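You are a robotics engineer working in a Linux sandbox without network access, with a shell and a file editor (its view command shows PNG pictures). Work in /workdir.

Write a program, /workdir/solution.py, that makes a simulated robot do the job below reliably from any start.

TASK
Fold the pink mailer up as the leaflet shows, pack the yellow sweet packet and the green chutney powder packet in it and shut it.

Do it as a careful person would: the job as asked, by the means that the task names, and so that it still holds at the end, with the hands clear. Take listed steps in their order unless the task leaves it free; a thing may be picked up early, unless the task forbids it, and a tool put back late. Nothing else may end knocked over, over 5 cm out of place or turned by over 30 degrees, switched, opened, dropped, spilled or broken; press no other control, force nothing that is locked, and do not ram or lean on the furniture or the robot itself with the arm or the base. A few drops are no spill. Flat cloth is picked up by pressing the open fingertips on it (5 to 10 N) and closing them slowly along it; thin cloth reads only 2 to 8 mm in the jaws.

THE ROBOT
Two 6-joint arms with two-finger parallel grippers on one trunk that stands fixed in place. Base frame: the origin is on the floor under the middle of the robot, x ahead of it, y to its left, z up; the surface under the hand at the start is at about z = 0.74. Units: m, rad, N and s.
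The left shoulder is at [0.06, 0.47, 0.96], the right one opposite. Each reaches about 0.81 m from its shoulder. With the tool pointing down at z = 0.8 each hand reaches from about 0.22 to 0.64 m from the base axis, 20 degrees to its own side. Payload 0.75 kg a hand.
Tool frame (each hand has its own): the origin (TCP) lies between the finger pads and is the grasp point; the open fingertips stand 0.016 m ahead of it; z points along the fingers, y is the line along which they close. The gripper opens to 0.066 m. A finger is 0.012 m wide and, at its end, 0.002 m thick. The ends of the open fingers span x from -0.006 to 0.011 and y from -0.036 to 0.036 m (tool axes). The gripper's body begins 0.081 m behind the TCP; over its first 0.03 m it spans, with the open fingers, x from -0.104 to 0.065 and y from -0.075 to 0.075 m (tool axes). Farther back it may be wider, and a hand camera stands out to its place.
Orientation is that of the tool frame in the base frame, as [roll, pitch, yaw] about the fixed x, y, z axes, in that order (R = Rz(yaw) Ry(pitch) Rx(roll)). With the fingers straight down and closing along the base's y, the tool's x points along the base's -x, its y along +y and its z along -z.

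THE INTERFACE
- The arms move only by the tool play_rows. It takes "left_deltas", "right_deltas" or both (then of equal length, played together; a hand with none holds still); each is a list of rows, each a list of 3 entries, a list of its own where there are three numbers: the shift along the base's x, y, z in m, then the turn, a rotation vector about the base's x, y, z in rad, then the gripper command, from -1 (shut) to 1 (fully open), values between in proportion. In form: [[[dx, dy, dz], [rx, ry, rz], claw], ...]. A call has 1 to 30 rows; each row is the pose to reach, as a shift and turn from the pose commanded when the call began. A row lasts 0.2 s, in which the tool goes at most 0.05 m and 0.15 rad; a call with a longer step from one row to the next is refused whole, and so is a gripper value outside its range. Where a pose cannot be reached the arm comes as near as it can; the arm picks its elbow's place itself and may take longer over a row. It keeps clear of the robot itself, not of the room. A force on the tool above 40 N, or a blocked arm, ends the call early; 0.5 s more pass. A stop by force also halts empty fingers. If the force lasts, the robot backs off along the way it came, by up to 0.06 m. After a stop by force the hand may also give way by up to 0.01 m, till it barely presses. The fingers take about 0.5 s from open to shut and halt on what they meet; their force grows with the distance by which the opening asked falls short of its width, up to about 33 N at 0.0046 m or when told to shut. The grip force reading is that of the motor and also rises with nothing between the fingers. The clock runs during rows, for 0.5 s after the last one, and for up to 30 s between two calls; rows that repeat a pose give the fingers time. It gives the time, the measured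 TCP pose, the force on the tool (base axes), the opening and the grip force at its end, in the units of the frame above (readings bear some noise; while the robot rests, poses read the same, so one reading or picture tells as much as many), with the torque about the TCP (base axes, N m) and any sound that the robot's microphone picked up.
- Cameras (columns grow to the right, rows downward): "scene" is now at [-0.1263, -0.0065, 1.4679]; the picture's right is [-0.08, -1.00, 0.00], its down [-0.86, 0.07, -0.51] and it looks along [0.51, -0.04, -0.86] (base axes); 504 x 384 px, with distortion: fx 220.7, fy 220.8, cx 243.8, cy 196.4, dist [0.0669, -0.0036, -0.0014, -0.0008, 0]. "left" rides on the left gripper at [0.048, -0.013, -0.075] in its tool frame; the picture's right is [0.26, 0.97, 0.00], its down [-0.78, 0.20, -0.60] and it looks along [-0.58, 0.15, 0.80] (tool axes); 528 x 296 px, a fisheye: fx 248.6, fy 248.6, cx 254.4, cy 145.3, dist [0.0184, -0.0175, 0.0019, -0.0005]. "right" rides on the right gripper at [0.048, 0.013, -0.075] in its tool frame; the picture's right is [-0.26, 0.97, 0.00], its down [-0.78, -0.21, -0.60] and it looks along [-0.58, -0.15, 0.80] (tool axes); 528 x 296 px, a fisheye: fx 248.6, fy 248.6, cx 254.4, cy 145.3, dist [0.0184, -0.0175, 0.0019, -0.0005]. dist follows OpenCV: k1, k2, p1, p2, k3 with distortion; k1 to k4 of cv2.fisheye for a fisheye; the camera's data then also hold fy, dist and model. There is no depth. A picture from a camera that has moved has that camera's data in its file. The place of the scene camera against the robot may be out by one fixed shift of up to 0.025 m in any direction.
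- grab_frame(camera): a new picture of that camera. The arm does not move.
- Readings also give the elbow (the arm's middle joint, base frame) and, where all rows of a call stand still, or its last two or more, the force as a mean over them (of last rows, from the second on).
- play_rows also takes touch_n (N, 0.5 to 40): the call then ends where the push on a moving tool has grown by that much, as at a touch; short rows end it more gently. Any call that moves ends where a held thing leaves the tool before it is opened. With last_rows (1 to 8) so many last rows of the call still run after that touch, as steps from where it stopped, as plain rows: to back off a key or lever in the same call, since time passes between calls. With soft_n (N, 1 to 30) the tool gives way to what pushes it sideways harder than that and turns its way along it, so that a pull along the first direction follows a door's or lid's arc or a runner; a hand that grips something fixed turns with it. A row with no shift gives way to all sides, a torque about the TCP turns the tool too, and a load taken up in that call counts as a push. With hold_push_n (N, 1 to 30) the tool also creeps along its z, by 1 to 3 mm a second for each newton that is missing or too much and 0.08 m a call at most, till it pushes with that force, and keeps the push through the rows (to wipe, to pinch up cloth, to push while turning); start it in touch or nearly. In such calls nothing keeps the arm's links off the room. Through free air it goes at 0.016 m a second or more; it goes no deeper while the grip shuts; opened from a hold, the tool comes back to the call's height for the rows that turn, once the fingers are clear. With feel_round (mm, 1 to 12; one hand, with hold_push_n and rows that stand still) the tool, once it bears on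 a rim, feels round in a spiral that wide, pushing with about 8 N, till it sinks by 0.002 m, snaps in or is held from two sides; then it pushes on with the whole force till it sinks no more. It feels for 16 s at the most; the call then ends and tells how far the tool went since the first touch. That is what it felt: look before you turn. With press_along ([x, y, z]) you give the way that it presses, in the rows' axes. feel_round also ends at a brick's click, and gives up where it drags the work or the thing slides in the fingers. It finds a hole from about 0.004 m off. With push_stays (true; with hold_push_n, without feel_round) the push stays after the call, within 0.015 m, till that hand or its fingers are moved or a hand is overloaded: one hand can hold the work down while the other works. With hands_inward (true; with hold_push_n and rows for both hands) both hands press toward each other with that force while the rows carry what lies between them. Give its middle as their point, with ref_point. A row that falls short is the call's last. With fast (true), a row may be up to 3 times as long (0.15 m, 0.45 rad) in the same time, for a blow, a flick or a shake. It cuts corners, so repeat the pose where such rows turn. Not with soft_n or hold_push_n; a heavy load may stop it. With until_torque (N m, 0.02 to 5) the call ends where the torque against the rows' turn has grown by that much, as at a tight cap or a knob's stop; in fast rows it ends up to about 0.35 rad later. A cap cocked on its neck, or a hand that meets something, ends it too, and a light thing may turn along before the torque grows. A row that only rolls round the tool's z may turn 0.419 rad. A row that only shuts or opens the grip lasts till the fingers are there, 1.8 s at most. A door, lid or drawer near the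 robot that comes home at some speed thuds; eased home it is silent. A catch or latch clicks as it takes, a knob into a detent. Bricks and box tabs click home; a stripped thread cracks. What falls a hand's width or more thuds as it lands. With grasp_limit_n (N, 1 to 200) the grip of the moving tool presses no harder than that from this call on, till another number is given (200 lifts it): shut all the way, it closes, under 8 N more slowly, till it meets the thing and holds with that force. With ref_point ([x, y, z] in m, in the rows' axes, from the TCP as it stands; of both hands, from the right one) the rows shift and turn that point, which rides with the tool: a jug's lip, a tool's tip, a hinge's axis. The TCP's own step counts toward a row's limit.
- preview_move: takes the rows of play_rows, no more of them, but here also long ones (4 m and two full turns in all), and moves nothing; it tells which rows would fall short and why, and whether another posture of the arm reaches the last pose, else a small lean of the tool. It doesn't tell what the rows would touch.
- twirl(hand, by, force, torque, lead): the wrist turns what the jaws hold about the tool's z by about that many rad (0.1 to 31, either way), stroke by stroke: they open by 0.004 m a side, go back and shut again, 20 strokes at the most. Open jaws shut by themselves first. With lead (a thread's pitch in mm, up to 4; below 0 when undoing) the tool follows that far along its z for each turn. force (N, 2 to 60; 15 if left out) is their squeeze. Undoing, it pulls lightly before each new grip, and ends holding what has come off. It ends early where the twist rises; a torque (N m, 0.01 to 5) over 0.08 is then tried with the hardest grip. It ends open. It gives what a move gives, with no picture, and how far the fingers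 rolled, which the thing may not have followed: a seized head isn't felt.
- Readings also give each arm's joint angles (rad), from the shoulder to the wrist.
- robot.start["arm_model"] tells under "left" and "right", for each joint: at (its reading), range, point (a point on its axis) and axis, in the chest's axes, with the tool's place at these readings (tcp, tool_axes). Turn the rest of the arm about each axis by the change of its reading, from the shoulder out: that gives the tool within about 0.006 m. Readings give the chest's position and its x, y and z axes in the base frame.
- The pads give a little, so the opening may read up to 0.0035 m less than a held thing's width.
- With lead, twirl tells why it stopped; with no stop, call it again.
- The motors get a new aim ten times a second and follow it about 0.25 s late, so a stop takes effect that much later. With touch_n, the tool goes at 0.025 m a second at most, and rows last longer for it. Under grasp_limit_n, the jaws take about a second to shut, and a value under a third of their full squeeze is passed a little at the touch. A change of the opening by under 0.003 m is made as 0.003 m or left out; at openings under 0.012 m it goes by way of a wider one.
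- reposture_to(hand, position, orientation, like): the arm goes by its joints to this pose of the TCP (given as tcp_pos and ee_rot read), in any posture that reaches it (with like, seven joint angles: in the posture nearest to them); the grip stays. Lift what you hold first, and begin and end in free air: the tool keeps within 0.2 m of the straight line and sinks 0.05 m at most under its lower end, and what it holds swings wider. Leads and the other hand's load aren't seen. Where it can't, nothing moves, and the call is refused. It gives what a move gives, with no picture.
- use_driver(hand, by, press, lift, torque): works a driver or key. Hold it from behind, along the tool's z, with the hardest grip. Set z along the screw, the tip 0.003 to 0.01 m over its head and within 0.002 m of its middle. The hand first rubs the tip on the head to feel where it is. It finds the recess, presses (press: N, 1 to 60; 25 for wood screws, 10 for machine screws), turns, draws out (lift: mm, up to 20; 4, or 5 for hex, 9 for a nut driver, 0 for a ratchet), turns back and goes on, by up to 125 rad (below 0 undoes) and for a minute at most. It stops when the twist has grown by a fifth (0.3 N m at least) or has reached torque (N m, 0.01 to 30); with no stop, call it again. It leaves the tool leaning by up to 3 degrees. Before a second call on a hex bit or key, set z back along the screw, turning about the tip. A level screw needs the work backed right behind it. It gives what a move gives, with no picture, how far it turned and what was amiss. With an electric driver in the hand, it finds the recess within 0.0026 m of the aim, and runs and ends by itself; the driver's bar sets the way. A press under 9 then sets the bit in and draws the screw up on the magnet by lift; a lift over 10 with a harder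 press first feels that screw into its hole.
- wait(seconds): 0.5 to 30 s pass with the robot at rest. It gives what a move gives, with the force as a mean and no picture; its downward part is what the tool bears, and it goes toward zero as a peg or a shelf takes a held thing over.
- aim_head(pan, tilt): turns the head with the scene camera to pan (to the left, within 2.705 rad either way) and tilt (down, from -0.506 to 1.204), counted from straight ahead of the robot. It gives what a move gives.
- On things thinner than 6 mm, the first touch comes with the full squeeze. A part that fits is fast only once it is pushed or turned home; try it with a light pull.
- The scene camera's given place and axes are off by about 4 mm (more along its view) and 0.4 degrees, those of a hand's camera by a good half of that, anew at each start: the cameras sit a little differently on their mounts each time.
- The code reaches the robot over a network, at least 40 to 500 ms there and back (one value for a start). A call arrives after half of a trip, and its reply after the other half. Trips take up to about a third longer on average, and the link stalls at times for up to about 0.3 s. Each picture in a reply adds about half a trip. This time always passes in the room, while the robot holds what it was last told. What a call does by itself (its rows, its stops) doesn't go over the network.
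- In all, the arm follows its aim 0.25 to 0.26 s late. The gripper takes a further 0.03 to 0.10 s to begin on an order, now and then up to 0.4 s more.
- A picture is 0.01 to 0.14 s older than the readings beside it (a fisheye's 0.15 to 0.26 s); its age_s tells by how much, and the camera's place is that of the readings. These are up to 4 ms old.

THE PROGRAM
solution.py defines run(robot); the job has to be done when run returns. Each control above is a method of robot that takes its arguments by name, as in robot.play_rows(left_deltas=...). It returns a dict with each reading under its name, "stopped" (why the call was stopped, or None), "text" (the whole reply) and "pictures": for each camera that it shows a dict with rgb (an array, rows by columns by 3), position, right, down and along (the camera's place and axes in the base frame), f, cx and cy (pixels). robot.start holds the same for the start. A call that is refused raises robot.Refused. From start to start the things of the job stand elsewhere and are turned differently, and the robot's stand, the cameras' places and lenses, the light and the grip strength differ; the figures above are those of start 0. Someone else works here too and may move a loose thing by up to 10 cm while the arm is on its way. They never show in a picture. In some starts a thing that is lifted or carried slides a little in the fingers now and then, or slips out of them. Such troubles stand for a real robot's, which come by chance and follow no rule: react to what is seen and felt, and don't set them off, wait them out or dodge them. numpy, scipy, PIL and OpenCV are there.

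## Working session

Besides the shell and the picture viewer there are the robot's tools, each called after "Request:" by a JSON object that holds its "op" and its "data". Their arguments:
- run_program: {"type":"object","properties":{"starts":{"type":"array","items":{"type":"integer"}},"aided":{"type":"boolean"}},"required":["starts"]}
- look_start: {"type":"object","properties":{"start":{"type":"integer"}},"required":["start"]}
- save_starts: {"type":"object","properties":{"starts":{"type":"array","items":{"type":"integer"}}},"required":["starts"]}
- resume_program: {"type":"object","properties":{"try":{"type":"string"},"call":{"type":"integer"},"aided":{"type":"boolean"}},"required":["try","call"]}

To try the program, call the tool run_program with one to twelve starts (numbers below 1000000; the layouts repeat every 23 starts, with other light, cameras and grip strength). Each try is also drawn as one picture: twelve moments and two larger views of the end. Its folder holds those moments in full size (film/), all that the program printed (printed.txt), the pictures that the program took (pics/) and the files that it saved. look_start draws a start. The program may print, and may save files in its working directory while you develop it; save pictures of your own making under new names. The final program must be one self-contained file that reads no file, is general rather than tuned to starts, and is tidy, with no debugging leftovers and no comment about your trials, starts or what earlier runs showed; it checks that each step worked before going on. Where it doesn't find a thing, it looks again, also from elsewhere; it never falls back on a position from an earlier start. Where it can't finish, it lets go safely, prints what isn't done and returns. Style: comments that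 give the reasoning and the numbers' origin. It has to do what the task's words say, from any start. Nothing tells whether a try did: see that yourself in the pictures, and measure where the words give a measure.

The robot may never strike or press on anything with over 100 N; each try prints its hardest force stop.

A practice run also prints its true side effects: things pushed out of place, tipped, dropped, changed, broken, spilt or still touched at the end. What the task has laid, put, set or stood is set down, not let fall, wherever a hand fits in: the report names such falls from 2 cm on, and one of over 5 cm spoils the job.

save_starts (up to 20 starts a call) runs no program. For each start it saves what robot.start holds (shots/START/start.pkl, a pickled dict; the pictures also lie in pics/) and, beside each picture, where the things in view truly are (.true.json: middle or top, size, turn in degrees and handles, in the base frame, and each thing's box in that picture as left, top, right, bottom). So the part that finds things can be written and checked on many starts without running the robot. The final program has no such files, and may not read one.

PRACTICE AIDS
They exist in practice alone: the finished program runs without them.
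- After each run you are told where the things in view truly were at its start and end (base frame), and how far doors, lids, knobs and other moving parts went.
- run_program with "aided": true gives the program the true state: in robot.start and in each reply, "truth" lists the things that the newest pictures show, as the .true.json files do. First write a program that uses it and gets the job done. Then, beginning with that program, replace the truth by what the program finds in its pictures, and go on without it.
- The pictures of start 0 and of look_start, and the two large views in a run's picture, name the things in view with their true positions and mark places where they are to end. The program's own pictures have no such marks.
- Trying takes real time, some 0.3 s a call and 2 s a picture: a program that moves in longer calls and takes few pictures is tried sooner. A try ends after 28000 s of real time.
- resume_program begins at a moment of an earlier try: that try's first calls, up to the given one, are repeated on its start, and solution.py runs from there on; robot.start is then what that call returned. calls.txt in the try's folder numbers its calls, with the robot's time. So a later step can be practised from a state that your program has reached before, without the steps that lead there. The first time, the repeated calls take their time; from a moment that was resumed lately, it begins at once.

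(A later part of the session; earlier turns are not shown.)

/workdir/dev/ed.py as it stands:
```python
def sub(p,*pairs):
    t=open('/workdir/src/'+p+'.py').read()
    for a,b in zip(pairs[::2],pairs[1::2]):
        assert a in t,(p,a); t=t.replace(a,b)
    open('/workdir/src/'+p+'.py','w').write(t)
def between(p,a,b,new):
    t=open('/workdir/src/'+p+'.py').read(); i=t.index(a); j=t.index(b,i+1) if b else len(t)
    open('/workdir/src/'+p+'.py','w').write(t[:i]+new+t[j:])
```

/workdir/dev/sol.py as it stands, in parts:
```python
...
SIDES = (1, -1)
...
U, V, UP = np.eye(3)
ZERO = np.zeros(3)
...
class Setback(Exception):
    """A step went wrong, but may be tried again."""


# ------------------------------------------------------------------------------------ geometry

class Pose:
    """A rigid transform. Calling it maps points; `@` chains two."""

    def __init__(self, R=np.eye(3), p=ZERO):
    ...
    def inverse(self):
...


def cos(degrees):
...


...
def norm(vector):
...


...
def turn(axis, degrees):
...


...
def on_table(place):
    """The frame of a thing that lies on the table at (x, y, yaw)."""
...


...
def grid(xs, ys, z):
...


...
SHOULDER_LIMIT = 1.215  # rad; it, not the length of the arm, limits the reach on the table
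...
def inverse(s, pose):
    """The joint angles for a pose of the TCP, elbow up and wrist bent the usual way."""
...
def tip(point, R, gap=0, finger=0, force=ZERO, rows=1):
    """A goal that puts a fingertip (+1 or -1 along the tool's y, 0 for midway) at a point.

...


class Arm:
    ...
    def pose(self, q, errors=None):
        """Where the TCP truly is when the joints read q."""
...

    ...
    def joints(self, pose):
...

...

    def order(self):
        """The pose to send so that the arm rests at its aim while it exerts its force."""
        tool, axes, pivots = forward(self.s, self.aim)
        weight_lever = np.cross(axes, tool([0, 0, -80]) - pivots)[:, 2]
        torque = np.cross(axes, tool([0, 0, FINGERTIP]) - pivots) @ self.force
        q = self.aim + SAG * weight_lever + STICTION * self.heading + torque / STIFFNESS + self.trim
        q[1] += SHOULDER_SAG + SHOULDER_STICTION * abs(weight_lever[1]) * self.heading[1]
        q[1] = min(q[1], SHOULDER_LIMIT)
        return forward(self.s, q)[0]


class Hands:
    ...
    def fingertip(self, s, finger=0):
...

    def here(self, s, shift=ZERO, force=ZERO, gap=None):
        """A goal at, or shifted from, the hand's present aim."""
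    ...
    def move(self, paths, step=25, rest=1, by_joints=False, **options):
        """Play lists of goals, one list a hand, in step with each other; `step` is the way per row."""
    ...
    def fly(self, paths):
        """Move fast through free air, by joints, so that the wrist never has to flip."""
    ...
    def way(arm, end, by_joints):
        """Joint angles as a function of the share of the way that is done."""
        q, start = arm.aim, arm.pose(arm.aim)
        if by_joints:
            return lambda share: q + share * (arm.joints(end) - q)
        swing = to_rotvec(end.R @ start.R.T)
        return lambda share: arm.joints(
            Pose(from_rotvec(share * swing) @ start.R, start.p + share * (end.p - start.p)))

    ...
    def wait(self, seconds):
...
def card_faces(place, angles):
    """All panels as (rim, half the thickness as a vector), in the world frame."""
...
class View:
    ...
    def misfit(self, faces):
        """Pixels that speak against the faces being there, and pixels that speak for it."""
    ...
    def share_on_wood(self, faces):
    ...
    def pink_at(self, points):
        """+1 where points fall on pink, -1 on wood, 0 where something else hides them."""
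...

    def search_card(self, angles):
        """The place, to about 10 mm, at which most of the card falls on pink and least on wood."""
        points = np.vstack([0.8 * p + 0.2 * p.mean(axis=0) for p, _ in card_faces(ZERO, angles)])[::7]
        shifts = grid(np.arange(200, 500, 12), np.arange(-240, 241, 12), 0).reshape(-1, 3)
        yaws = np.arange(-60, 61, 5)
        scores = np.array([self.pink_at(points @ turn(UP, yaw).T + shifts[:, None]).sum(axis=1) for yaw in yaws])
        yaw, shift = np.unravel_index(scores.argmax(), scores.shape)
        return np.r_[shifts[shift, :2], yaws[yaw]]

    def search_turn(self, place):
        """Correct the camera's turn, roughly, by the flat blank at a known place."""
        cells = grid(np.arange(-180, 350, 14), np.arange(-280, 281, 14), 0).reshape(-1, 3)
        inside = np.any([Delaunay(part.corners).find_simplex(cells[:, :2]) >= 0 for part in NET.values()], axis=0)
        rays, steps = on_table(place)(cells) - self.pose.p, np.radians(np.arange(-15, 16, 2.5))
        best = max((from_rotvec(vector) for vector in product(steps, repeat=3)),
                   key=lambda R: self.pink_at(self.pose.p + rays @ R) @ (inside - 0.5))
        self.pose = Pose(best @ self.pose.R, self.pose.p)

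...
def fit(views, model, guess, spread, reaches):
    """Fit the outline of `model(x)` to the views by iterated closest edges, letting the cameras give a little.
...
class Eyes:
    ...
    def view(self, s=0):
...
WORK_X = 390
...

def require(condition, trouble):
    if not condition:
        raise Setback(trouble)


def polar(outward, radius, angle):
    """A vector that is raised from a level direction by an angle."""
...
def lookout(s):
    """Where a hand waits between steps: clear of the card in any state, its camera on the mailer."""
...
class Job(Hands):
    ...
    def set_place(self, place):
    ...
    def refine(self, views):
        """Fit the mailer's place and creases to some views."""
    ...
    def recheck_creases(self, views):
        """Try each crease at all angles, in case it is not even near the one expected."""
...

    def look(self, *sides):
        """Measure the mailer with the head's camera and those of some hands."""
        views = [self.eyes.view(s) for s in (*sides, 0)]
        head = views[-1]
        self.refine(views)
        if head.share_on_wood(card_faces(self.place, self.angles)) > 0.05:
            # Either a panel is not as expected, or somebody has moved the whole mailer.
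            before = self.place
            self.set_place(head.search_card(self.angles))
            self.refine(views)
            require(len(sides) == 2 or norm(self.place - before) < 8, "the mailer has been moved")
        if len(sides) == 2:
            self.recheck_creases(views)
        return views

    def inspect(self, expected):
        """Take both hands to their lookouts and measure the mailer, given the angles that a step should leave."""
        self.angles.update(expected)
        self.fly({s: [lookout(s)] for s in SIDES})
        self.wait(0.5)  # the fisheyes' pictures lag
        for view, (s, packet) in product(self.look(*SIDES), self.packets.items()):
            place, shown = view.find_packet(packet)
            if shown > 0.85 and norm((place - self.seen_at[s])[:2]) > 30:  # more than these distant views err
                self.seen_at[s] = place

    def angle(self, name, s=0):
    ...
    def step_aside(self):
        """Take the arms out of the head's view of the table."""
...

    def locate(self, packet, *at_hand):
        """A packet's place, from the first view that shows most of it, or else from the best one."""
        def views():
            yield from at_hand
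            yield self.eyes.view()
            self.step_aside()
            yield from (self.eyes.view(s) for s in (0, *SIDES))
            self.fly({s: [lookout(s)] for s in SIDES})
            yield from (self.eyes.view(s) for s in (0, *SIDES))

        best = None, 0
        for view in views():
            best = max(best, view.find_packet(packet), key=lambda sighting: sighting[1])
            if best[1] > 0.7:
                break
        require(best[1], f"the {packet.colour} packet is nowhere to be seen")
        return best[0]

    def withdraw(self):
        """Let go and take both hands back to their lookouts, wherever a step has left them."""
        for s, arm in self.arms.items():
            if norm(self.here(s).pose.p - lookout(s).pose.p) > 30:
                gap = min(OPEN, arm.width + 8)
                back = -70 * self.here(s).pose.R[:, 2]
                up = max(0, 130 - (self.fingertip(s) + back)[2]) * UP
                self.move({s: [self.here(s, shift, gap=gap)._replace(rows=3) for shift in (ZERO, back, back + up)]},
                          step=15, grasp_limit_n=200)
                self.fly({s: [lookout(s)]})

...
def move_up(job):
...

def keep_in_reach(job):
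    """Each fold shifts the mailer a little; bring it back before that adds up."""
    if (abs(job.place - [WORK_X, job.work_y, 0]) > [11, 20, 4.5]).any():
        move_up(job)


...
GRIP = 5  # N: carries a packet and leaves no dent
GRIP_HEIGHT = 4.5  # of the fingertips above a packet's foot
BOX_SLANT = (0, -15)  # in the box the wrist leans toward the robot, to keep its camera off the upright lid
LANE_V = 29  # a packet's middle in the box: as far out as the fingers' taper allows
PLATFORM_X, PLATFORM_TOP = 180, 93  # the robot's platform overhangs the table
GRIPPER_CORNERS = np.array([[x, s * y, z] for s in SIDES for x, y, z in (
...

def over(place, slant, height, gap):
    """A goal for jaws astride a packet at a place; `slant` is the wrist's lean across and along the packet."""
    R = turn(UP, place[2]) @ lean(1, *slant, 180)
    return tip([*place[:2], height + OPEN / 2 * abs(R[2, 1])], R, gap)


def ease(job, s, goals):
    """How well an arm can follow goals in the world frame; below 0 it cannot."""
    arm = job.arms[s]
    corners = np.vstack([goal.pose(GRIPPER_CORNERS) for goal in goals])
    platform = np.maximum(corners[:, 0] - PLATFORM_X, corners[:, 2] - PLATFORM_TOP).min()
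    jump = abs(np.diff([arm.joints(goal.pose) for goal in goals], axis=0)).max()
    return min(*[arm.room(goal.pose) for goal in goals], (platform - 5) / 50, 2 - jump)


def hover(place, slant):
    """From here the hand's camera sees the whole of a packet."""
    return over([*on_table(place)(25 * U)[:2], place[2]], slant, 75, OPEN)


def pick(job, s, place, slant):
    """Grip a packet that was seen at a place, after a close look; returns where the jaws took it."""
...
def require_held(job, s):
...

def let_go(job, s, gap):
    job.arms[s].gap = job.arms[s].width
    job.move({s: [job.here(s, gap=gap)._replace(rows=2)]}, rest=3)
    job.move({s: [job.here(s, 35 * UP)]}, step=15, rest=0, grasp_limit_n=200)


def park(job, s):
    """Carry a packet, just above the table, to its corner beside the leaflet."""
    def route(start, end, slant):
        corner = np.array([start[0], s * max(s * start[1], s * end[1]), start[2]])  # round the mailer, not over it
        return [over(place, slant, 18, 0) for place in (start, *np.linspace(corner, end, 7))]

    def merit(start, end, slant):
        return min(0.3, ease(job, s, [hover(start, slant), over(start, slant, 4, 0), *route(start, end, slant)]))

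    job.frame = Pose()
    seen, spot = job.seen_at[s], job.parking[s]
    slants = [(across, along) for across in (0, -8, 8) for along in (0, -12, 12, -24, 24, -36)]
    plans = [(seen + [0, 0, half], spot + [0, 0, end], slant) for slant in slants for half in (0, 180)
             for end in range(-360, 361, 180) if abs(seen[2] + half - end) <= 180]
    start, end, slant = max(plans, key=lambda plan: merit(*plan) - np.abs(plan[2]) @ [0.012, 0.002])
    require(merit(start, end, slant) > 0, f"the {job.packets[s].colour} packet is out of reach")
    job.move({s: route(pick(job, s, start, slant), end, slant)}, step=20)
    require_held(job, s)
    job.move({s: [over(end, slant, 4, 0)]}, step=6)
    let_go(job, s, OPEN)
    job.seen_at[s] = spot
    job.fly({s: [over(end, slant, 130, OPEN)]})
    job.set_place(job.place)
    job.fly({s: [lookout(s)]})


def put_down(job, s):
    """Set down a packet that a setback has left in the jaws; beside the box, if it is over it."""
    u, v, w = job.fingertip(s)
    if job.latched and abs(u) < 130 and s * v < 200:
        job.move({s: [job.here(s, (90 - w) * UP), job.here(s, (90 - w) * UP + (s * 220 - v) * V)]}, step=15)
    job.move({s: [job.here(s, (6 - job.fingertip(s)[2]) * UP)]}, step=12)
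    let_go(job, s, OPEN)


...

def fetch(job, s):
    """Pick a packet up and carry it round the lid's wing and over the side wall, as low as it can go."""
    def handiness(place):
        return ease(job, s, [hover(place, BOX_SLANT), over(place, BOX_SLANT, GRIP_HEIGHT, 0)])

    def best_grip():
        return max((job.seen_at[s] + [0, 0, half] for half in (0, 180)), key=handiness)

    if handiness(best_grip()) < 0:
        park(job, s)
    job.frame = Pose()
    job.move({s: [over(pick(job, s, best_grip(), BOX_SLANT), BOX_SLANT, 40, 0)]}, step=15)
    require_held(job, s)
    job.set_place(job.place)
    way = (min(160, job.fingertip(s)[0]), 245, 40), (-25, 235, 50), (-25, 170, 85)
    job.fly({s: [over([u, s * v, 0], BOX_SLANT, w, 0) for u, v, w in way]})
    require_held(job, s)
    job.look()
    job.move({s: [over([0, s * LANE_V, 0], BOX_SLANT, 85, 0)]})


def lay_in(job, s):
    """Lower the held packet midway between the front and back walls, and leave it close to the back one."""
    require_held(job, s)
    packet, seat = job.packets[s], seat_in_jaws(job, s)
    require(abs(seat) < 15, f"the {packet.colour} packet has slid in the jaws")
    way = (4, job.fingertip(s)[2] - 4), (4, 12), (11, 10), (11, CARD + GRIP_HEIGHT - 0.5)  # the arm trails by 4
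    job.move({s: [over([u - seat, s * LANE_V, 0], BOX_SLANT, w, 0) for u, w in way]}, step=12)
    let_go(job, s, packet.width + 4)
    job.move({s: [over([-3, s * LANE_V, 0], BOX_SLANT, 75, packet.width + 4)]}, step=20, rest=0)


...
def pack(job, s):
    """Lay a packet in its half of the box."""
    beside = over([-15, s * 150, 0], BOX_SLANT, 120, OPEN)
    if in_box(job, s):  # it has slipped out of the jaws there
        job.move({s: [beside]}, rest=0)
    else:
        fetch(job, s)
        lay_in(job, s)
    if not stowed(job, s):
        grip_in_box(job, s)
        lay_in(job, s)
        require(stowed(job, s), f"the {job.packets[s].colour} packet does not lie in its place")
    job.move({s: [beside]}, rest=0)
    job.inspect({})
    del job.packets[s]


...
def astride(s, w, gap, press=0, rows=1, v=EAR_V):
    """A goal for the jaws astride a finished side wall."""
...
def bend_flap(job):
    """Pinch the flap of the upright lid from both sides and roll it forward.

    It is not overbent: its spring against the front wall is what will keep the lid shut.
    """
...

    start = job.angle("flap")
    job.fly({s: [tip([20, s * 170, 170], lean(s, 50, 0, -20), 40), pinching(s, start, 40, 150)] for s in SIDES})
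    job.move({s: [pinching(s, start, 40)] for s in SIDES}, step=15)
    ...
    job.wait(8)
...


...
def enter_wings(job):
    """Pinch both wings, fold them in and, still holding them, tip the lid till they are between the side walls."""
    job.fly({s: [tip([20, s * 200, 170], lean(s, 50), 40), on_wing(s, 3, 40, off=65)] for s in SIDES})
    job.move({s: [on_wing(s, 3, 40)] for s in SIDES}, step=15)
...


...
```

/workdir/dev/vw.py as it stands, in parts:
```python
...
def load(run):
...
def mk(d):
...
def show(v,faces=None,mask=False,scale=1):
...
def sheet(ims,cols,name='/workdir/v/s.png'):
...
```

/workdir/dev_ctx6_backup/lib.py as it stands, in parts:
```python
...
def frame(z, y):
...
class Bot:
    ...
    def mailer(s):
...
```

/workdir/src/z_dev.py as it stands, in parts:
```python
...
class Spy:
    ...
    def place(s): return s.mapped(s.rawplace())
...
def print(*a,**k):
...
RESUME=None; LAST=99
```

```bash
cd /workdir && python3 - <<'E'
import sys; sys.path.insert(0,'dev')
from ed import *
between('h_packets','PLATFORM_X, PLATFORM_TOP','def over(','''PLATFORM = grid(range(120, 181, 20), range(-500, 501, 10), 93).reshape(-1, 3)  # the robot's, over the table's edge
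# The fingers' roots, their rail and the cameras, as lowest and highest corners in the tool's axes.
GRIPPER_BLOCKS = np.array([[(-29, -57, -81), (29, 57, -40)], [(-25, -75, -200), (20, 75, -81)],
                           [(-114, -25, -200), (0, 25, -97)], [(0, -25, -200), (64, 25, -74)]])


''')
between('h_packets','def ease(','def hover(','''def clearance(goals, points):
    """How far the gripper stays from some points on its way through goals."""
    local = np.vstack([goal.pose.inverse()(points) for goal in goals])
    return min(np.maximum(low - local, local - high).max(axis=1).min() for low, high in GRIPPER_BLOCKS)


def ease(job, s, goals):
    """How well an arm can follow goals in the world frame, and how well it avoids the card; below 0 it cannot."""
    arm = job.arms[s]
    jump = abs(np.diff([arm.joints(goal.pose) for goal in goals], axis=0)).max()
    card = np.vstack([points for points, _ in card_faces(job.place, job.angles)])
    return (min(0.3, 2 - jump, (clearance(goals, PLATFORM) - 5) / 50, *[arm.room(goal.pose) for goal in goals]),
            min(0, (clearance(goals, card) - 5) / 50))


''')
sub('h_packets','''    def merit(start, end, slant):
        return min(0.3, ease(job, s, [hover(start, slant), over(start, slant, 4, 0), *route(start, end, slant)]))
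''','''    def merit(start, end, slant):
        reach, room = ease(job, s, [hover(start, slant), over(start, slant, 4, 0), *route(start, end, slant)])
        return reach > 0, reach + room - np.abs(slant) @ [0.012, 0.002]
''',
"key=lambda plan: merit(*plan) - np.abs(plan[2]) @ [0.012, 0.002])","key=lambda plan: merit(*plan))",
"require(merit(start, end, slant) > 0,","require(merit(start, end, slant)[0],",
'''def let_go(job, s, gap):
''','''def let_go(job, s, gap):
    require(job.fingertip(s)[2] < 14, f"the {job.packets[s].colour} packet has not come down")
''')
between('h_packets','def fetch(','def lay_in(','''def fetch(job, s):
    """Pick a packet up and carry it round the lid's wing and over the side wall, as low as it can go."""
    def merit(place):
        reach, room = ease(job, s, [hover(place, BOX_SLANT), over(place, BOX_SLANT, GRIP_HEIGHT, 0)])
        return reach > 0.05 and room == 0, cos(place[2])

    def best_grip():
        return max((job.seen_at[s] + [0, 0, half] for half in (0, 180)), key=merit)

    if not merit(best_grip())[0]:
        park(job, s)
    job.frame = Pose()
    job.move({s: [over(pick(job, s, best_grip(), BOX_SLANT), BOX_SLANT, 35, 0)]}, step=15)
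    require_held(job, s)
    job.set_place(job.place)
    u, v, _ = job.fingertip(s)
    # The hand turns where its cameras, 117 mm from its axis, clear the wing.
    job.fly({s: [job.here(s, s * max(0, 265 - s * v) * V),
                 *[over([at, s * 265, 0], BOX_SLANT, 35, 0) for at in (np.clip(u, -25, 160), -25)]]})
    require_held(job, s)
    job.look()
    job.move({s: [over([at, s * v, 0], BOX_SLANT, w, 0) for at, v, w in ((-25, 235, 40), (-25, 170, 85), (0, LANE_V, 85))]})


''')
sub('h_packets','''    beside = over([-15''','''    keep_in_reach(job)
    beside = over([-15''')
sub('j_lid','''    start = job.angle("flap")
''','''    keep_in_reach(job)
    start = job.angle("flap")
''','''    job.fly({s: [tip([20, s * 200, 170]''','''    keep_in_reach(job)
    job.fly({s: [tip([20, s * 200, 170]''')
between('g_setup','def keep_in_reach',None,'''def slide_box(job):
    """Take the finished box by its side walls and slide it back to the work place."""
    goal = np.array([WORK_X, job.work_y, 0])
    job.fly({s: [astride(s, 125, 30, v=150), astride(s, 85, 30)] for s in SIDES})
    job.move({s: [astride(s, 45, 30), astride(s, 45, 0, rows=3)] for s in SIDES}, step=12, rest=4, grasp_limit_n=GRIP)
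    frames = [job.frame.inverse() @ on_table(place) for place in np.linspace(job.place, goal, 5)]
    job.move({s: [job.here(s)._replace(pose=frame @ job.here(s).pose) for frame in frames] for s in SIDES}, step=10)
    job.set_place(goal)
    job.move({s: [astride(s, 45, 30, rows=3), astride(s, 85, 30), astride(s, 125, 30, v=150)] for s in SIDES},
             step=15, rest=0, grasp_limit_n=200)
    job.inspect({})


def keep_in_reach(job):
    """Each fold shifts the mailer a little; bring it back before that adds up."""
    off = abs(job.place - [WORK_X, job.work_y, 0])
    if job.latched and (off > [18, 25, 6]).any():
        slide_box(job)
    elif not job.latched and (off > [11, 20, 4.5]).any():
        move_up(job)


''')
sub('b_arm','''    def order(self):''','''    def reaches(self, pose):
        q = self.joints(pose)
        return q[1] < SHOULDER_LIMIT + 0.02 and norm(self.pose(q).p - pose.p) < 5

    def order(self):''',
'''        q, start = arm.aim, arm.pose(arm.aim)
''','''        require(arm.reaches(end), "a pose is out of reach")
        q, start = arm.aim, arm.pose(arm.aim)
''')
sub('f_job','''def require(condition, trouble):
    if not condition:
        raise Setback(trouble)


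''','')
sub('a_geo','''    """A step went wrong, but may be tried again."""

''','''    """A step went wrong, but may be tried again."""


def require(condition, trouble):
    if not condition:
        raise Setback(trouble)

''')
between('d_see','    def search_card','    def search_turn','''    def search_card(self, angles):
        """The card's place to about 10 mm: of those where it falls on pink, the one that explains the pink best."""
        def cost(place):
            return np.subtract(*self.misfit(card_faces(place, angles)))

        points = np.vstack([0.8 * p + 0.2 * p.mean(axis=0) for p, _ in card_faces(ZERO, angles)])[::7]
        shifts = grid(np.arange(160, 520, 12), np.arange(-240, 241, 12), 0).reshape(-1, 3)
        yaws = np.arange(-60, 61, 5)
        scores = np.ravel([self.pink_at(points @ turn(UP, yaw).T + shifts[:, None]).sum(axis=1) for yaw in yaws])
        places = np.vstack([shifts + [0, 0, yaw] for yaw in yaws])
        return min(places[np.argsort(-scores)[:200]], key=cost)

''')
E
./mk2 z_dev zz; cat > dev/t31.py <<'E'
from vw import *
D=load('063_start2'); ims=[]
A=[d for d in D if d['n']==361][0]['angles']
for d in D:
    if d['s']==0 and d['n']>380:
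        v=mk(d); p=v.search_card(A); x,_=fit([v],lambda x:card_faces(x,A),p,[15,15,5],(25,18,12,8,5,3,3)); F=card_faces(x,A)
        print(d['n'],d['at'],p.round(),(x-d['true'][0]).round(1),v.misfit(F),v.misfit(card_faces(d['true'][0],A)),round(v.share_on_wood(F),3)); ims.append(show(v,F)[40:300,80:440])
sheet(ims[:6],3)
E
cd dev; python3 t31.py
```

```text
386 look:2 [ 388. -132.   10.] [ 6.6 -0.6  1.1] (np.int64(147), np.int64(4381)) (np.int64(252), np.int64(4280)) 0.0
387 views:2 [ 388. -132.   10.] [ 6.5 -0.6  1. ] (np.int64(146), np.int64(4382)) (np.int64(248), np.int64(4280)) 0.0
388 views:2 [ 388. -132.   10.] [ 6.5 -0.6  1.1] (np.int64(145), np.int64(4381)) (np.int64(249), np.int64(4278)) 0.0
390 <genexpr>:0 [ 388. -132.   10.] [ 1.4 -1.   0.5] (np.int64(193), np.int64(4291)) (np.int64(200), np.int64(4285)) 0.0
407 look:2 [ 448. -108.  -25.] [ 66.4  24.6 -36.5] (np.int64(224), np.int64(2301)) (np.int64(199), np.int64(2440)) 0.068
421 look:2 [ 388. -132.    5.] [0.8 0.4 0.2] (np.int64(148), np.int64(4348)) (np.int64(151), np.int64(4345)) 0.001
422 views:2 [ 388. -132.    5.] [0.7 0.5 0.2] (np.int64(149), np.int64(4351)) (np.int64(152), np.int64(4347)) 0.001
423 views:2 [ 388. -132.    5.] [0.7 0.5 0.2] (np.int64(149), np.int64(4350)) (np.int64(149), np.int64(4348)) 0.001
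425 <genexpr>:0 [ 388. -132.    5.] [0.7 0.5 0.2] (np.int64(153), np.int64(4350)) (np.int64(153), np.int64(4348)) 0.001
438 look:2 [ 400. -132.    0.] [ 1.2 -0.8 -0.1] (np.int64(64), np.int64(4202)) (np.int64(60), np.int64(4208)) 0.0
448 look:2 [ 424. -156.  -15.] [ 0.3  0.  -0.3] (np.int64(86), np.int64(3305)) (np.int64(86), np.int64(3305)) 0.031
459 look:2 [ 412. -156.  -10.] [-0.7  0.6 -0.2] (np.int64(248), np.int64(4147)) (np.int64(252), np.int64(4142)) 0.022
460 views:2 [ 412. -156.  -10.] [-0.5  0.6 -0.2] (np.int64(247), np.int64(4146)) (np.int64(251), np.int64(4141)) 0.022
462 <genexpr>:0 [ 412. -156.  -10.] [-0.7  0.6 -0.3] (np.int64(250), np.int64(4146)) (np.int64(254), np.int64(4141)) 0.022
465 views:2 [ 412. -156.  -10.] [-0.5  0.6 -0.2] (np.int64(249), np.int64(4144)) (np.int64(253), np.int64(4139)) 0.022
467 <genexpr>:0 [ 424. -156.  -10.] [-0.2  0.5 -0.2] (np.int64(248), np.int64(4143)) (np.int64(252), np.int64(4138)) 0.022
474 look:2 [ 424. -156.  -10.] [ 0.1  0.  -0.3] (np.int64(78), np.int64(3150)) (np.int64(78), np.int64(3149)) 0.03
```

View /workdir/v/s.png

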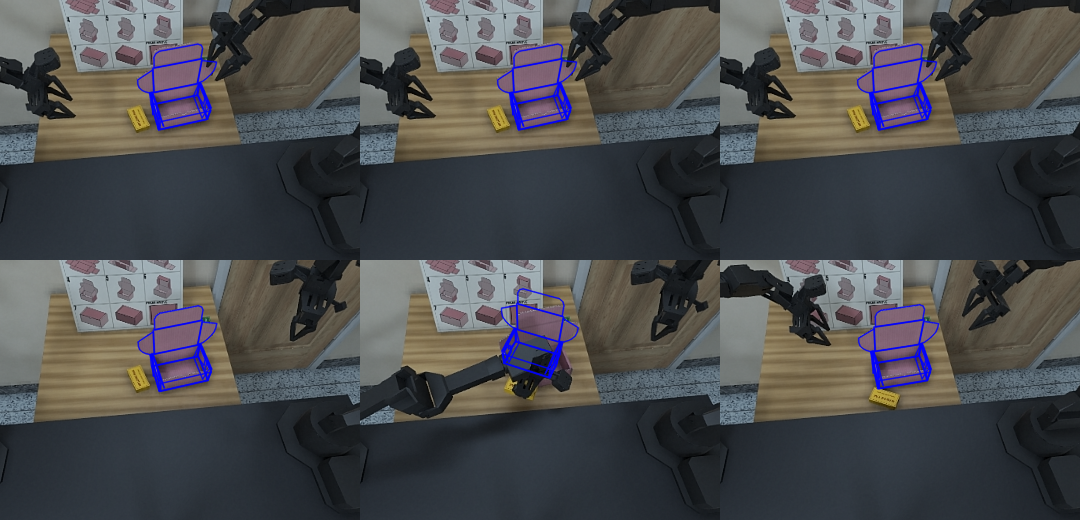

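```bash
cd /workdir && python3 - <<'E'
import sys; sys.path.insert(0,'dev')
from ed import *
between('f_job','    def look(self','    def inspect(','''    def look(self, *sides):
        """Measure the mailer with the head's camera and those of some hands; both only look when they are idle."""
        views, idle = [self.eyes.view(s) for s in (*sides, 0)], len(sides) == 2
        head, expected_place, expected_angles = views[-1], self.place, self.angles

        def explain(place):
            self.place, self.angles = place, expected_angles
            self.refine(views)
            if idle:
                self.recheck_creases(views)
            faces = card_faces(self.place, self.angles)
            return sum(np.subtract(*view.misfit(faces)) for view in views)

        cost, place = explain(expected_place), self.place
        if head.share_on_wood(card_faces(place, self.angles)) > 0.05:
            # Either a panel is not as expected, or somebody has moved the whole mailer.
            moved = explain(head.search_card(expected_angles)) < cost and norm(self.place - place) > 8
            if not (moved and idle):
                explain(expected_place)  # a busy hand may hide too much to trust the search
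                require(not moved, "the mailer has been moved")
        return views

''')
E
./mk2 z_dev zz
```

```text
(no output)
```

Request:
{"op": "resume_program", "data": {"try": "059_start2", "call": 337, "aided": true}}

```text
start 2: the program ran to its end; ended at 1066 s after 122 calls; force stops 0; side effects: none; picture: runs/064_start2/film.png
truly, at the start (base frame, m): pink mailer middle [0.318, 0.007, 0.741], turned -122.0 degrees; yellow sweet packet middle [0.423, 0.277, 0.751], turned 49.0 degrees; pink mailer inside top [0.321, 0.005, 0.743], turned -122.0 degrees; green chutney powder packet middle [0.418, -0.259, 0.749], turned 66.0 degrees; pink mailer left front ear middle [0.304, 0.148, 0.741], turned to -0.0 degrees (shut 90.0, open 0.0); pink mailer left outer wall middle [0.383, 0.111, 0.741], turned to -0.0 degrees (shut 90.0, open 0.0); pink mailer left wall top middle [0.401, 0.141, 0.741], turned to 0.0 degrees (shut 90.0, open 0.0); pink mailer right outer wall middle [0.253, -0.097, 0.741], turned to -0.0 degrees (shut 90.0, open 0.0); pink mailer left inner wall middle [0.419, 0.17, 0.741], turned to 0.0 degrees (shut 90.0, open 0.0); pink mailer right wall top middle [0.235, -0.127, 0.741], turned to 0.0 degrees (shut 90.0, open 0.0); pink mailer right back ear middle [0.332, -0.134, 0.741], turned to 0.0 degrees (shut 90.0, open 0.0); pink mailer front wall middle [0.244, 0.053, 0.741], turned to 0.0 degrees (shut 90.0, open 0.0); pink mailer right inner wall middle [0.217, -0.156, 0.741], turned to 0.0 degrees (shut 90.0, open 0.0); pink mailer right front ear middle [0.185, -0.043, 0.741], turned to -0.0 degrees (shut 90.0, open 0.0); pink mailer left back ear middle [0.451, 0.057, 0.741], turned to 0.0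 degrees (shut 90.0, open 0.0); pink mailer back wall middle [0.393, -0.039, 0.741], turned to -0.0 degrees (shut 90.0, open 0.0)
truly, at the end (base frame, m): pink mailer middle [0.422, -0.038, 0.741], turned -87.0 degrees; yellow sweet packet middle [0.42, 0.032, 0.769], turned -177.0 degrees; pink mailer inside top [0.426, -0.038, 0.743], turned -87.0 degrees; green chutney powder packet middle [0.586, -0.264, 0.749], turned -180.0 degrees; pink mailer right lid wing middle [0.465, -0.138, 0.856], turned to 0.1 degrees (shut 90.0, open 0.0); pink mailer right wall top middle [0.428, -0.125, 0.805], turned to 90.1 degrees (shut 90.0, open 0.0); pink mailer right outer wall middle [0.428, -0.129, 0.773], turned to 89.6 degrees (shut 90.0, open 0.0); pink mailer left lid wing middle [0.449, 0.066, 0.855], turned to 11.3 degrees (shut 90.0, open 0.0); pink mailer right inner wall middle [0.427, -0.122, 0.774], turned to 89.2 degrees (shut 90.0, open 0.0); pink mailer left wall top middle [0.417, 0.05, 0.804], turned to 93.4 degrees (shut 90.0, open 0.0); pink mailer tuck flap middle [0.426, -0.038, 0.932], turned to 10.9 degrees (shut 90.0, open 0.0); pink mailer left outer wall middle [0.417, 0.053, 0.773], turned to 89.6 degrees (shut 90.0, open 0.0); pink mailer left front ear middle [0.386, 0.048, 0.772], turned to 89.5 degrees (shut 90.0, open 0.0); pink mailer lid middle [0.459, -0.036, 0.856], turned to 19.1 degrees (shut 90.0, open 0.0); pink mailer left inner wall middle [0.418, 0.046, 0.773], turned to 85.9 degrees (shut 90.0, open 0.0); pink mailer front wall middle [0.366, -0.041, 0.773], turned to 89.5 degrees (shut 90.0, open 0.0)
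truly, parts that move: pink mailer left front ear turns from 90 (shut) to 0 (open) degrees: -0 at the start, -0 to 89.5 on the way, 89.5 at the end; pink mailer left outer wall turns from 90 (shut) to 0 (open) degrees: -0 at the start, -0 to 90.4 on the way, 89.6 at the end; pink mailer left wall top turns from 90 (shut) to 0 (open) degrees: 0 at the start, 0 to 95.6 on the way, 93.4 at the end; pink mailer right outer wall turns from 90 (shut) to 0 (open) degrees: -0 at the start, -0 to 89.6 on the way, 89.6 at the end; pink mailer left inner wall turns from 90 (shut) to 0 (open) degrees: 0 at the start, 0 to 88.9 on the way, 85.9 at the end; pink mailer right wall top turns from 90 (shut) to 0 (open) degrees: 0 at the start, 0 to 91.3 on the way, 90.1 at the end; pink mailer right back ear turns from 90 (shut) to 0 (open) degrees: 0 at the start, 0 to 89.5 on the way, 89.5 at the end; pink mailer front wall turns from 90 (shut) to 0 (open) degrees: 0 at the start, 0 to 90.6 on the way, 89.5 at the end
Trying to pack the left packet: forced.
Trying to pack the left packet: the yellow packet has not come down.
Trying to pack the left packet: a pose is out of reach.
Trying to pack the left packet: the yellow packet has gone.
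Trying to pack the left packet: the yellow packet has gone.
FAILED 13 pack the left packet gave up
```

```bash
cd /workdir && sed -n '3,200p' runs/064_start2/log.txt | sed 's/ bw[0-9].* mis/ mis/' | cut -c1-150 | grep -v "inspect" | sed -n 11,70p
```

```text
352 put_down:5 L(-2,222,7) e(-1,1,-1) F2 g52 Y=(393,224,-178,14,0)
353 let_go:3 L(-2,223,6) e(-1,2,-2) F2 g65 Y=(392,224,-178,11,0)
354 let_go:4 L(-2,222,42) e(-1,1,-1) F3 g65 
355 withdraw:7 L(-19,221,130) e(0,1,-1) F2 g65 
356 withdraw:9 L(-10,215,150) e(0,0,-0) F2 g65 
361 LOOK (399.5,0.6,0.7) err(0.9,-0.0,-0.3) mis 6/14460 47/15732 185/4498 1.8s 
364 pick:3 L(417,225,75) e(-1,1,0) F3 g65 
367 pick:11 L(394,222,29) e(0,0,-1) F1 g65 
369 pick:17 L(393,223,4) e(-1,0,-0) F2 g65 
370 pick:18 L(393,223,4) e(-1,1,-1) F1 g52 Y=(392,225,-178,11,0)
371 fetch:12 L(392,223,33) e(-2,1,-2) F3 g52 Y=(392,225,-178,40,0)
372 fetch:17 L(-23,267,33) e(2,2,-2) F3 g52 Y=(372,269,-179,38,1)
373 LOOK (399.0,0.1,0.8) err(0.4,-0.6,-0.2) mis 170/4496 0.2s 
374 fetch:21 L(-3,29,83) e(-3,0,-2) F6 g52 Y=(396,31,-178,88,1)
375 lay_in:4 L(-7,33,27) e(0,2,2) F7 g52 fw=90 M=(398,1,1) Y=(392,35,-175,34,26)
PRINT Trying to pack the left packet: the yellow packet has not come down.
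378 put_down:4 L(-7,220,90) e(1,0,-0) F4 g52 bw=90 M=(406,152,13) Y=(389,222,-175,96,24)
  >> stopped in row 8 (left hand): the held thing left the tool; the commanded pose is now the measured one
382 put_down:5 L(-6,218,9) e(1,-2,3) F6 g32 liw=89 M=(406,145,9) Y=(393,216,-171,29,90)
383 let_go:3 L(-7,219,6) e(0,-1,-0) F2 g66 
384 let_go:4 L(-8,220,40) e(-1,0,-1) F2 g66 M=(406,145,8)
385 withdraw:7 L(-24,220,131) e(1,1,-0) F3 g66 
386 withdraw:9 L(-8,214,151) e(2,-1,1) F1 g66 
391 LOOK (441.2,166.8,-14.7) err(35.3,22.1,-23.2) mis 1060/34582 1692/4351 812/3769 9.5s 
393 step_aside:3 L(-194,190,248) e(2,0,-2) F3 g66 R(7,-583,251) e(0,1,1) F2 g66 
PRINT Trying to pack the left packet: a pose is out of reach.
400 withdraw:7 L(-194,190,318) e(0,0,-0) F2 g66 
401 withdraw:9 L(-9,216,149) e(1,1,-1) F4 g66 
402 withdraw:7 R(8,-584,318) e(0,-1,-3) F3 g66 
403 withdraw:9 R(-10,-216,148) e(0,-1,-2) F3 g66 
408 LOOK (428.3,153.8,-6.6) err(22.3,9.2,-15.1) mis 4110/8636 2294/20026 661/4057 1.7s 
410 step_aside:3 L(-155,228,248) e(1,-2,-2) F3 g66 R(-62,-564,252) e(2,1,2) F2 g66 
415 slide_box:3 L(5,90,85) e(1,2,0) F3 g30 R(5,-89,86) e(1,-2,1) F7 g30 lwt=90 bw=91 l=6 lw=23 M=(398,91,0) Y=(400,162,-179,29,90)
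416 slide_box:4 L(18,73,71) e(14,-14,26) F23 g0 R(14,-84,68) e(10,4,23) F13 g0 lwt=96 liw=85 bw=90 l=34 f=24 lw=22 M=(421,84,11) Y=(422,156,-168,43,90
417 slide_box:6 L(-16,-67,59) e(11,3,14) F13 g0 R(-7,-231,59) e(-1,13,14) F8 g0 fw=89 bw=89 l=31 f=14 lw=31 M=(427,-45,19) Y=(408,23,-161,29,90)
418 slide_box:8 L(3,147,124) e(-1,-3,-1) F4 g30 R(5,-147,125) e(1,3,0) F4 g30 lwt=95 liw=86 bw=90 l=17 f=11 lw=15 M=(416,-73,24) Y=(392,-6,-156,29,90)
423 LOOK (415.4,-72.8,24.0) err(-1.0,0.6,-0.1) mis 13/9394 2439/27189 391/2902 10.4s 
424 pick:3 L(386,28,79) e(6,1,4) F3 g66 lwt=94 bw=91 l=32 lw=16 M=(413,-113,32) Y=(380,-50,-148,29,90)
425 wait 0.5 l=33 M=(412,-114,32)
PRINT Trying to pack the left packet: the yellow packet has gone.
429 withdraw:7 L(0,106,146) e(1,1,-1) F2 g66 l=17 lw=15 M=(405,-116,36) Y=(368,-55,-144,29,90)
430 withdraw:9 L(-11,216,153) e(-1,1,3) F3 g66 
431 withdraw:7 R(-102,-152,207) e(1,0,-1) F2 g66 
432 withdraw:9 R(-11,-216,150) e(-1,-1,0) F3 g66 
437 LOOK (406.2,-115.8,35.9) err(0.9,0.6,-0.0) mis 224/9988 105/15546 57/2352 10.3s 
439 step_aside:3 L(215,480,250) e(-2,-1,-0) F2 g66 R(-251,-169,249) e(2,-1,-1) F3 g66 
444 slide_box:3 L(5,87,84) e(1,0,-1) F9 g30 R(3,-88,87) e(-1,-1,2) F1 g30 
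445 slide_box:4 L(5,81,57) e(1,-7,12) F12 g19 R(4,-87,43) e(0,0,-2) F4 g9 fw=90 riw=89 Y=(369,-55,-144,29,90)
446 slide_box:6 L(106,164,59) e(-4,-8,14) F8 g10 R(6,23,44) e(-1,-7,-1) F8 g10 l=18 M=(391,-7,2) Y=(395,64,-178,29,89)
447 slide_box:8 L(5,149,127) e(1,-1,2) F4 g30 R(3,-149,124) e(-1,1,-1) F5 g30 rwt=90 l=17 M=(390,-6,0) Y=(395,62,180,29,90)
452 LOOK (390.3,-7.0,0.5) err(0.7,-0.7,0.1) mis 355/9503 30/10496 34/3034 3.6s 
453 pick:3 L(374,105,81) e(-2,-6,6) F5 g66 lwt=93 l=39 f=15 lw=12 M=(430,-34,3) Y=(427,35,-177,29,90)
454 wait 0.5 lw=11
PRINT Trying to pack the left packet: the yellow packet has gone.
458 withdraw:7 L(-16,115,148) e(0,1,-0) F3 g66 l=19 f=11 M=(428,-35,3) Y=(426,35,-177,29,90)
459 withdraw:9 L(-10,216,151) e(0,1,1) F3 g66 
FAILED gave up
PRINT FAILED 13 pack the left packet gave up
```

```bash
cd /workdir && python3 - <<'E'
import sys; sys.path.insert(0,'dev')
from ed import *
sub('h_packets','''    job.move({s: [over([at, s * v, 0], BOX_SLANT, w, 0) for at, v, w in ((-25, 235, 40), (-25, 170, 85), (0, LANE_V, 85))]})
''','''    way = (-25, 235, 40), (-25, 165, CARRY_HEIGHT), (0, LANE_V, CARRY_HEIGHT)
    job.move({s: [over([u, s * v, 0], BOX_SLANT, w, 0) for u, v, w in way]})
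''','''        job.move({s: [job.here(s, (90 - w) * UP), job.here(s, (90 - w) * UP + (s * 220 - v) * V)]}, step=15)
''','''        up = (CARRY_HEIGHT + 15 - w) * UP
        job.move({s: [job.here(s, up), job.here(s, up + (s * 220 - v) * V - (u + 25) * U)]}, step=15)
''','LANE_V = 29','CARRY_HEIGHT = 100  # clears the 65 mm walls even with a packet that has slid or tipped in the jaws\nLANE_V = 29')
sub('f_job','''    def withdraw(self):''','''    def find_again(self):
        """After a setback anything may lie elsewhere."""
        self.step_aside()
        view = self.eyes.view()
        if view.share_on_wood(card_faces(self.place, {})[:1]) > 0.1:  # the bottom alone: the creases are in doubt
            self.set_place(view.search_card(self.angles))
        for s, packet in self.packets.items():
            self.seen_at[s] = self.locate(packet, view)
        self.inspect({})

    def withdraw(self):''',
'''    def locate(self, packet, *at_hand):
        """A packet's place, from the first view that shows most of it, or else from the best one."""
        def views():
            yield from at_hand
            yield self.eyes.view()
            self.step_aside()
            yield from (self.eyes.view(s) for s in (0, *SIDES))
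''','''    def locate(self, packet, first_view):
        """A packet's place, from the first view that shows most of it, or else from the best one."""
        def views():
            yield first_view
            self.step_aside()
            self.wait(0.5)
            yield from (self.eyes.view(s) for s in (0, *SIDES))
''','''            self.fly({s: [lookout(s)] for s in SIDES})
            yield from''','''            self.fly({s: [lookout(s)] for s in SIDES})
            self.wait(0.5)
            yield from''')
sub('k_run','''                job.inspect({})
                for s, packet in job.packets.items():
                    job.seen_at[s] = job.locate(packet)
''','''                job.find_again()
''')
E
cat > src/zz.py <<'E'
LAST=14; RESUME=['059']
_lay=lay_in; N={1:1,-1:1}
def lay_in(job,s):
    N[s]+=1
    if N[s]==2:
        job.move({s:[over([3,s*29,0],BOX_SLANT,80,0),over([3,s*29,0],BOX_SLANT,40,0),over([-8,s*31,4],BOX_SLANT,25,0),over([-8,s*31,4],BOX_SLANT,25,57)],},step=12,rest=4)
        job.move({s:[job.here(s,50*UP)]},grasp_limit_n=200)
        if s==1: job.work_y=45; raise Setback('forced drop')
        return
    _lay(job,s)
E
./mk2 z_dev zz
```

```text
(no output)
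```

Request:
{"op": "resume_program", "data": {"try": "059_start2", "call": 337, "aided": true}}

```text
start 2: the program ran to its end; ended at 954 s after 84 calls; force stops 0; side effects: green chutney powder packet was let fall 2 cm into its place; picture: runs/065_start2/film.png
truly, at the start (base frame, m): pink mailer middle [0.318, 0.007, 0.741], turned -122.0 degrees; yellow sweet packet middle [0.423, 0.277, 0.751], turned 49.0 degrees; pink mailer inside top [0.321, 0.005, 0.743], turned -122.0 degrees; green chutney powder packet middle [0.418, -0.259, 0.749], turned 66.0 degrees; pink mailer left front ear middle [0.304, 0.148, 0.741], turned to -0.0 degrees (shut 90.0, open 0.0); pink mailer left outer wall middle [0.383, 0.111, 0.741], turned to -0.0 degrees (shut 90.0, open 0.0); pink mailer left wall top middle [0.401, 0.141, 0.741], turned to 0.0 degrees (shut 90.0, open 0.0); pink mailer right outer wall middle [0.253, -0.097, 0.741], turned to -0.0 degrees (shut 90.0, open 0.0); pink mailer left inner wall middle [0.419, 0.17, 0.741], turned to 0.0 degrees (shut 90.0, open 0.0); pink mailer right wall top middle [0.235, -0.127, 0.741], turned to 0.0 degrees (shut 90.0, open 0.0); pink mailer right back ear middle [0.332, -0.134, 0.741], turned to 0.0 degrees (shut 90.0, open 0.0); pink mailer front wall middle [0.244, 0.053, 0.741], turned to 0.0 degrees (shut 90.0, open 0.0); pink mailer right inner wall middle [0.217, -0.156, 0.741], turned to 0.0 degrees (shut 90.0, open 0.0); pink mailer right front ear middle [0.185, -0.043, 0.741], turned to -0.0 degrees (shut 90.0, open 0.0); pink mailer left back ear middle [0.451, 0.057, 0.741], turned to 0.0 degrees (shut 90.0, open 0.0); pink mailer back wall middle [0.393, -0.039, 0.741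], turned to -0.0 degrees (shut 90.0, open 0.0)
truly, at the end (base frame, m): pink mailer middle [0.386, 0.044, 0.741], turned -92.0 degrees; yellow sweet packet middle [0.393, 0.071, 0.754], turned 180.0 degrees; pink mailer inside top [0.39, 0.044, 0.743], turned -92.0 degrees; green chutney powder packet middle [0.383, 0.01, 0.752], turned -179.0 degrees; pink mailer left lid wing middle [0.441, 0.145, 0.86], turned to 10.8 degrees (shut 90.0, open 0.0); pink mailer right lid wing middle [0.44, -0.06, 0.86], turned to 0.1 degrees (shut 90.0, open 0.0); pink mailer right wall top middle [0.383, -0.043, 0.805], turned to 90.1 degrees (shut 90.0, open 0.0); pink mailer left wall top middle [0.388, 0.132, 0.804], turned to 90.8 degrees (shut 90.0, open 0.0); pink mailer right outer wall middle [0.383, -0.047, 0.773], turned to 89.6 degrees (shut 90.0, open 0.0); pink mailer left outer wall middle [0.388, 0.135, 0.773], turned to 89.6 degrees (shut 90.0, open 0.0); pink mailer right inner wall middle [0.383, -0.04, 0.774], turned to 89.3 degrees (shut 90.0, open 0.0); pink mailer left inner wall middle [0.388, 0.128, 0.773], turned to 88.6 degrees (shut 90.0, open 0.0); pink mailer tuck flap middle [0.443, 0.043, 0.942], turned to 0.0 degrees (shut 90.0, open 0.0); pink mailer lid middle [0.443, 0.043, 0.859], turned to 0.1 degrees (shut 90.0, open 0.0); pink mailer front wall middle [0.329, 0.046, 0.773], turned to 90.5 degrees (shut 90.0, open 0.0); pink mailer back wall middle [0.442, 0.043, 0.773], turned to 89.6 degrees (shut 90.0, open 0.0)
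truly, parts that move: pink mailer left front ear turns from 90 (shut) to 0 (open) degrees: -0 at the start, -0 to -0 on the way, -0 at the end; pink mailer left outer wall turns from 90 (shut) to 0 (open) degrees: -0 at the start, -0 to 89.6 on the way, 89.6 at the end; pink mailer left wall top turns from 90 (shut) to 0 (open) degrees: 0 at the start, 0 to 92 on the way, 90.8 at the end; pink mailer right outer wall turns from 90 (shut) to 0 (open) degrees: -0 at the start, -0 to 89.6 on the way, 89.6 at the end; pink mailer left inner wall turns from 90 (shut) to 0 (open) degrees: 0 at the start, 0 to 88.6 on the way, 88.6 at the end; pink mailer right wall top turns from 90 (shut) to 0 (open) degrees: 0 at the start, 0 to 91.2 on the way, 90.1 at the end; pink mailer right back ear turns from 90 (shut) to 0 (open) degrees: 0 at the start, 0 to 89.5 on the way, 89.5 at the end; pink mailer front wall turns from 90 (shut) to 0 (open) degrees: 0 at the start, 0 to 90.6 on the way, 90.5 at the end
Trying to pack the left packet: forced drop.
paused at 15 421
```

```bash
cd /workdir && sed -n '3,200p' runs/065_start2/log.txt | sed 's/ bw[0-9].* mis/ mis/' | cut -c1-150 | grep "slide_box\|grip_in\|STOWED\|SEAT\|lay_in\|stowed\|let_go"; cat > src/zz.py <<'E'
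LAST=99; RESUME=['066']
E
./mk2 z_dev zz
```

```text
349 lay_in:3 L(-8,30,25) e(0,-1,0) F2 g56 fw=90 bw=90 M=(398,0,1) Y=(391,32,-176,14,0)
350 lay_in:4 L(-9,31,74) e(-1,0,-1) F3 g56 
367 slide_box:3 L(0,87,85) e(-4,0,0) F4 g30 R(3,-89,84) e(-1,-2,-1) F4 g30 
368 slide_box:4 L(-2,85,42) e(-6,-2,-3) F1 g9 R(1,-87,44) e(-3,1,-1) F2 g9 liw=88 riw=89 M=(396,-1,1) Y=(389,31,-176,14,0)
369 slide_box:6 L(-5,130,45) e(-2,-2,-0) F5 g9 R(-6,-42,46) e(0,0,1) F4 g9 M=(390,45,-0) Y=(384,77,-178,17,0)
370 slide_box:8 L(5,150,126) e(1,0,1) F4 g30 R(5,-149,126) e(1,1,1) F4 g30 lwt=91 rwt=90 M=(390,44,-0) Y=(384,76,-178,14,0)
377 stowed:6 L(-5,28,111) e(-2,-1,1) F4 g66 
STOWED False (384.5,76.1,1.4)
381 grip_in_box:5 L(-9,33,6) e(-3,0,-1) F2 g59 liw=89 M=(388,49,-2) Y=(383,80,-179,14,0)
382 grip_in_box:6 L(-9,33,6) e(-3,0,-1) F3 g52 M=(388,48,-2) Y=(383,78,-178,14,0)
383 grip_in_box:7 L(-2,32,13) e(-2,3,-3) F4 g52 Y=(390,76,180,21,0)
SEAT 3.5
385 lay_in:6 L(8,30,6) e(0,1,-0) F7 g52 M=(392,48,-2) Y=(399,75,180,14,0)
386 let_go:3 L(8,29,6) e(1,0,-1) F4 g55 
387 let_go:4 L(9,28,42) e(1,-1,0) F3 g55 
388 lay_in:8 L(-2,29,77) e(1,0,2) F5 g55 
389 stowed:6 L(-4,30,110) e(-1,1,0) F2 g65 
STOWED True (399.0,72.0,-0.0)
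410 lay_in:3 R(-7,-31,25) e(1,0,0) F7 g56 M=(392,47,-2) Y=(399,74,180,14,0) G=(389,13,-179,12,0)
411 lay_in:4 R(-6,-30,77) e(2,1,2) F3 g56 
412 stowed:6 R(-3,-29,110) e(0,0,0) F2 g66 
STOWED True (387.0,14.0,0.0)
```

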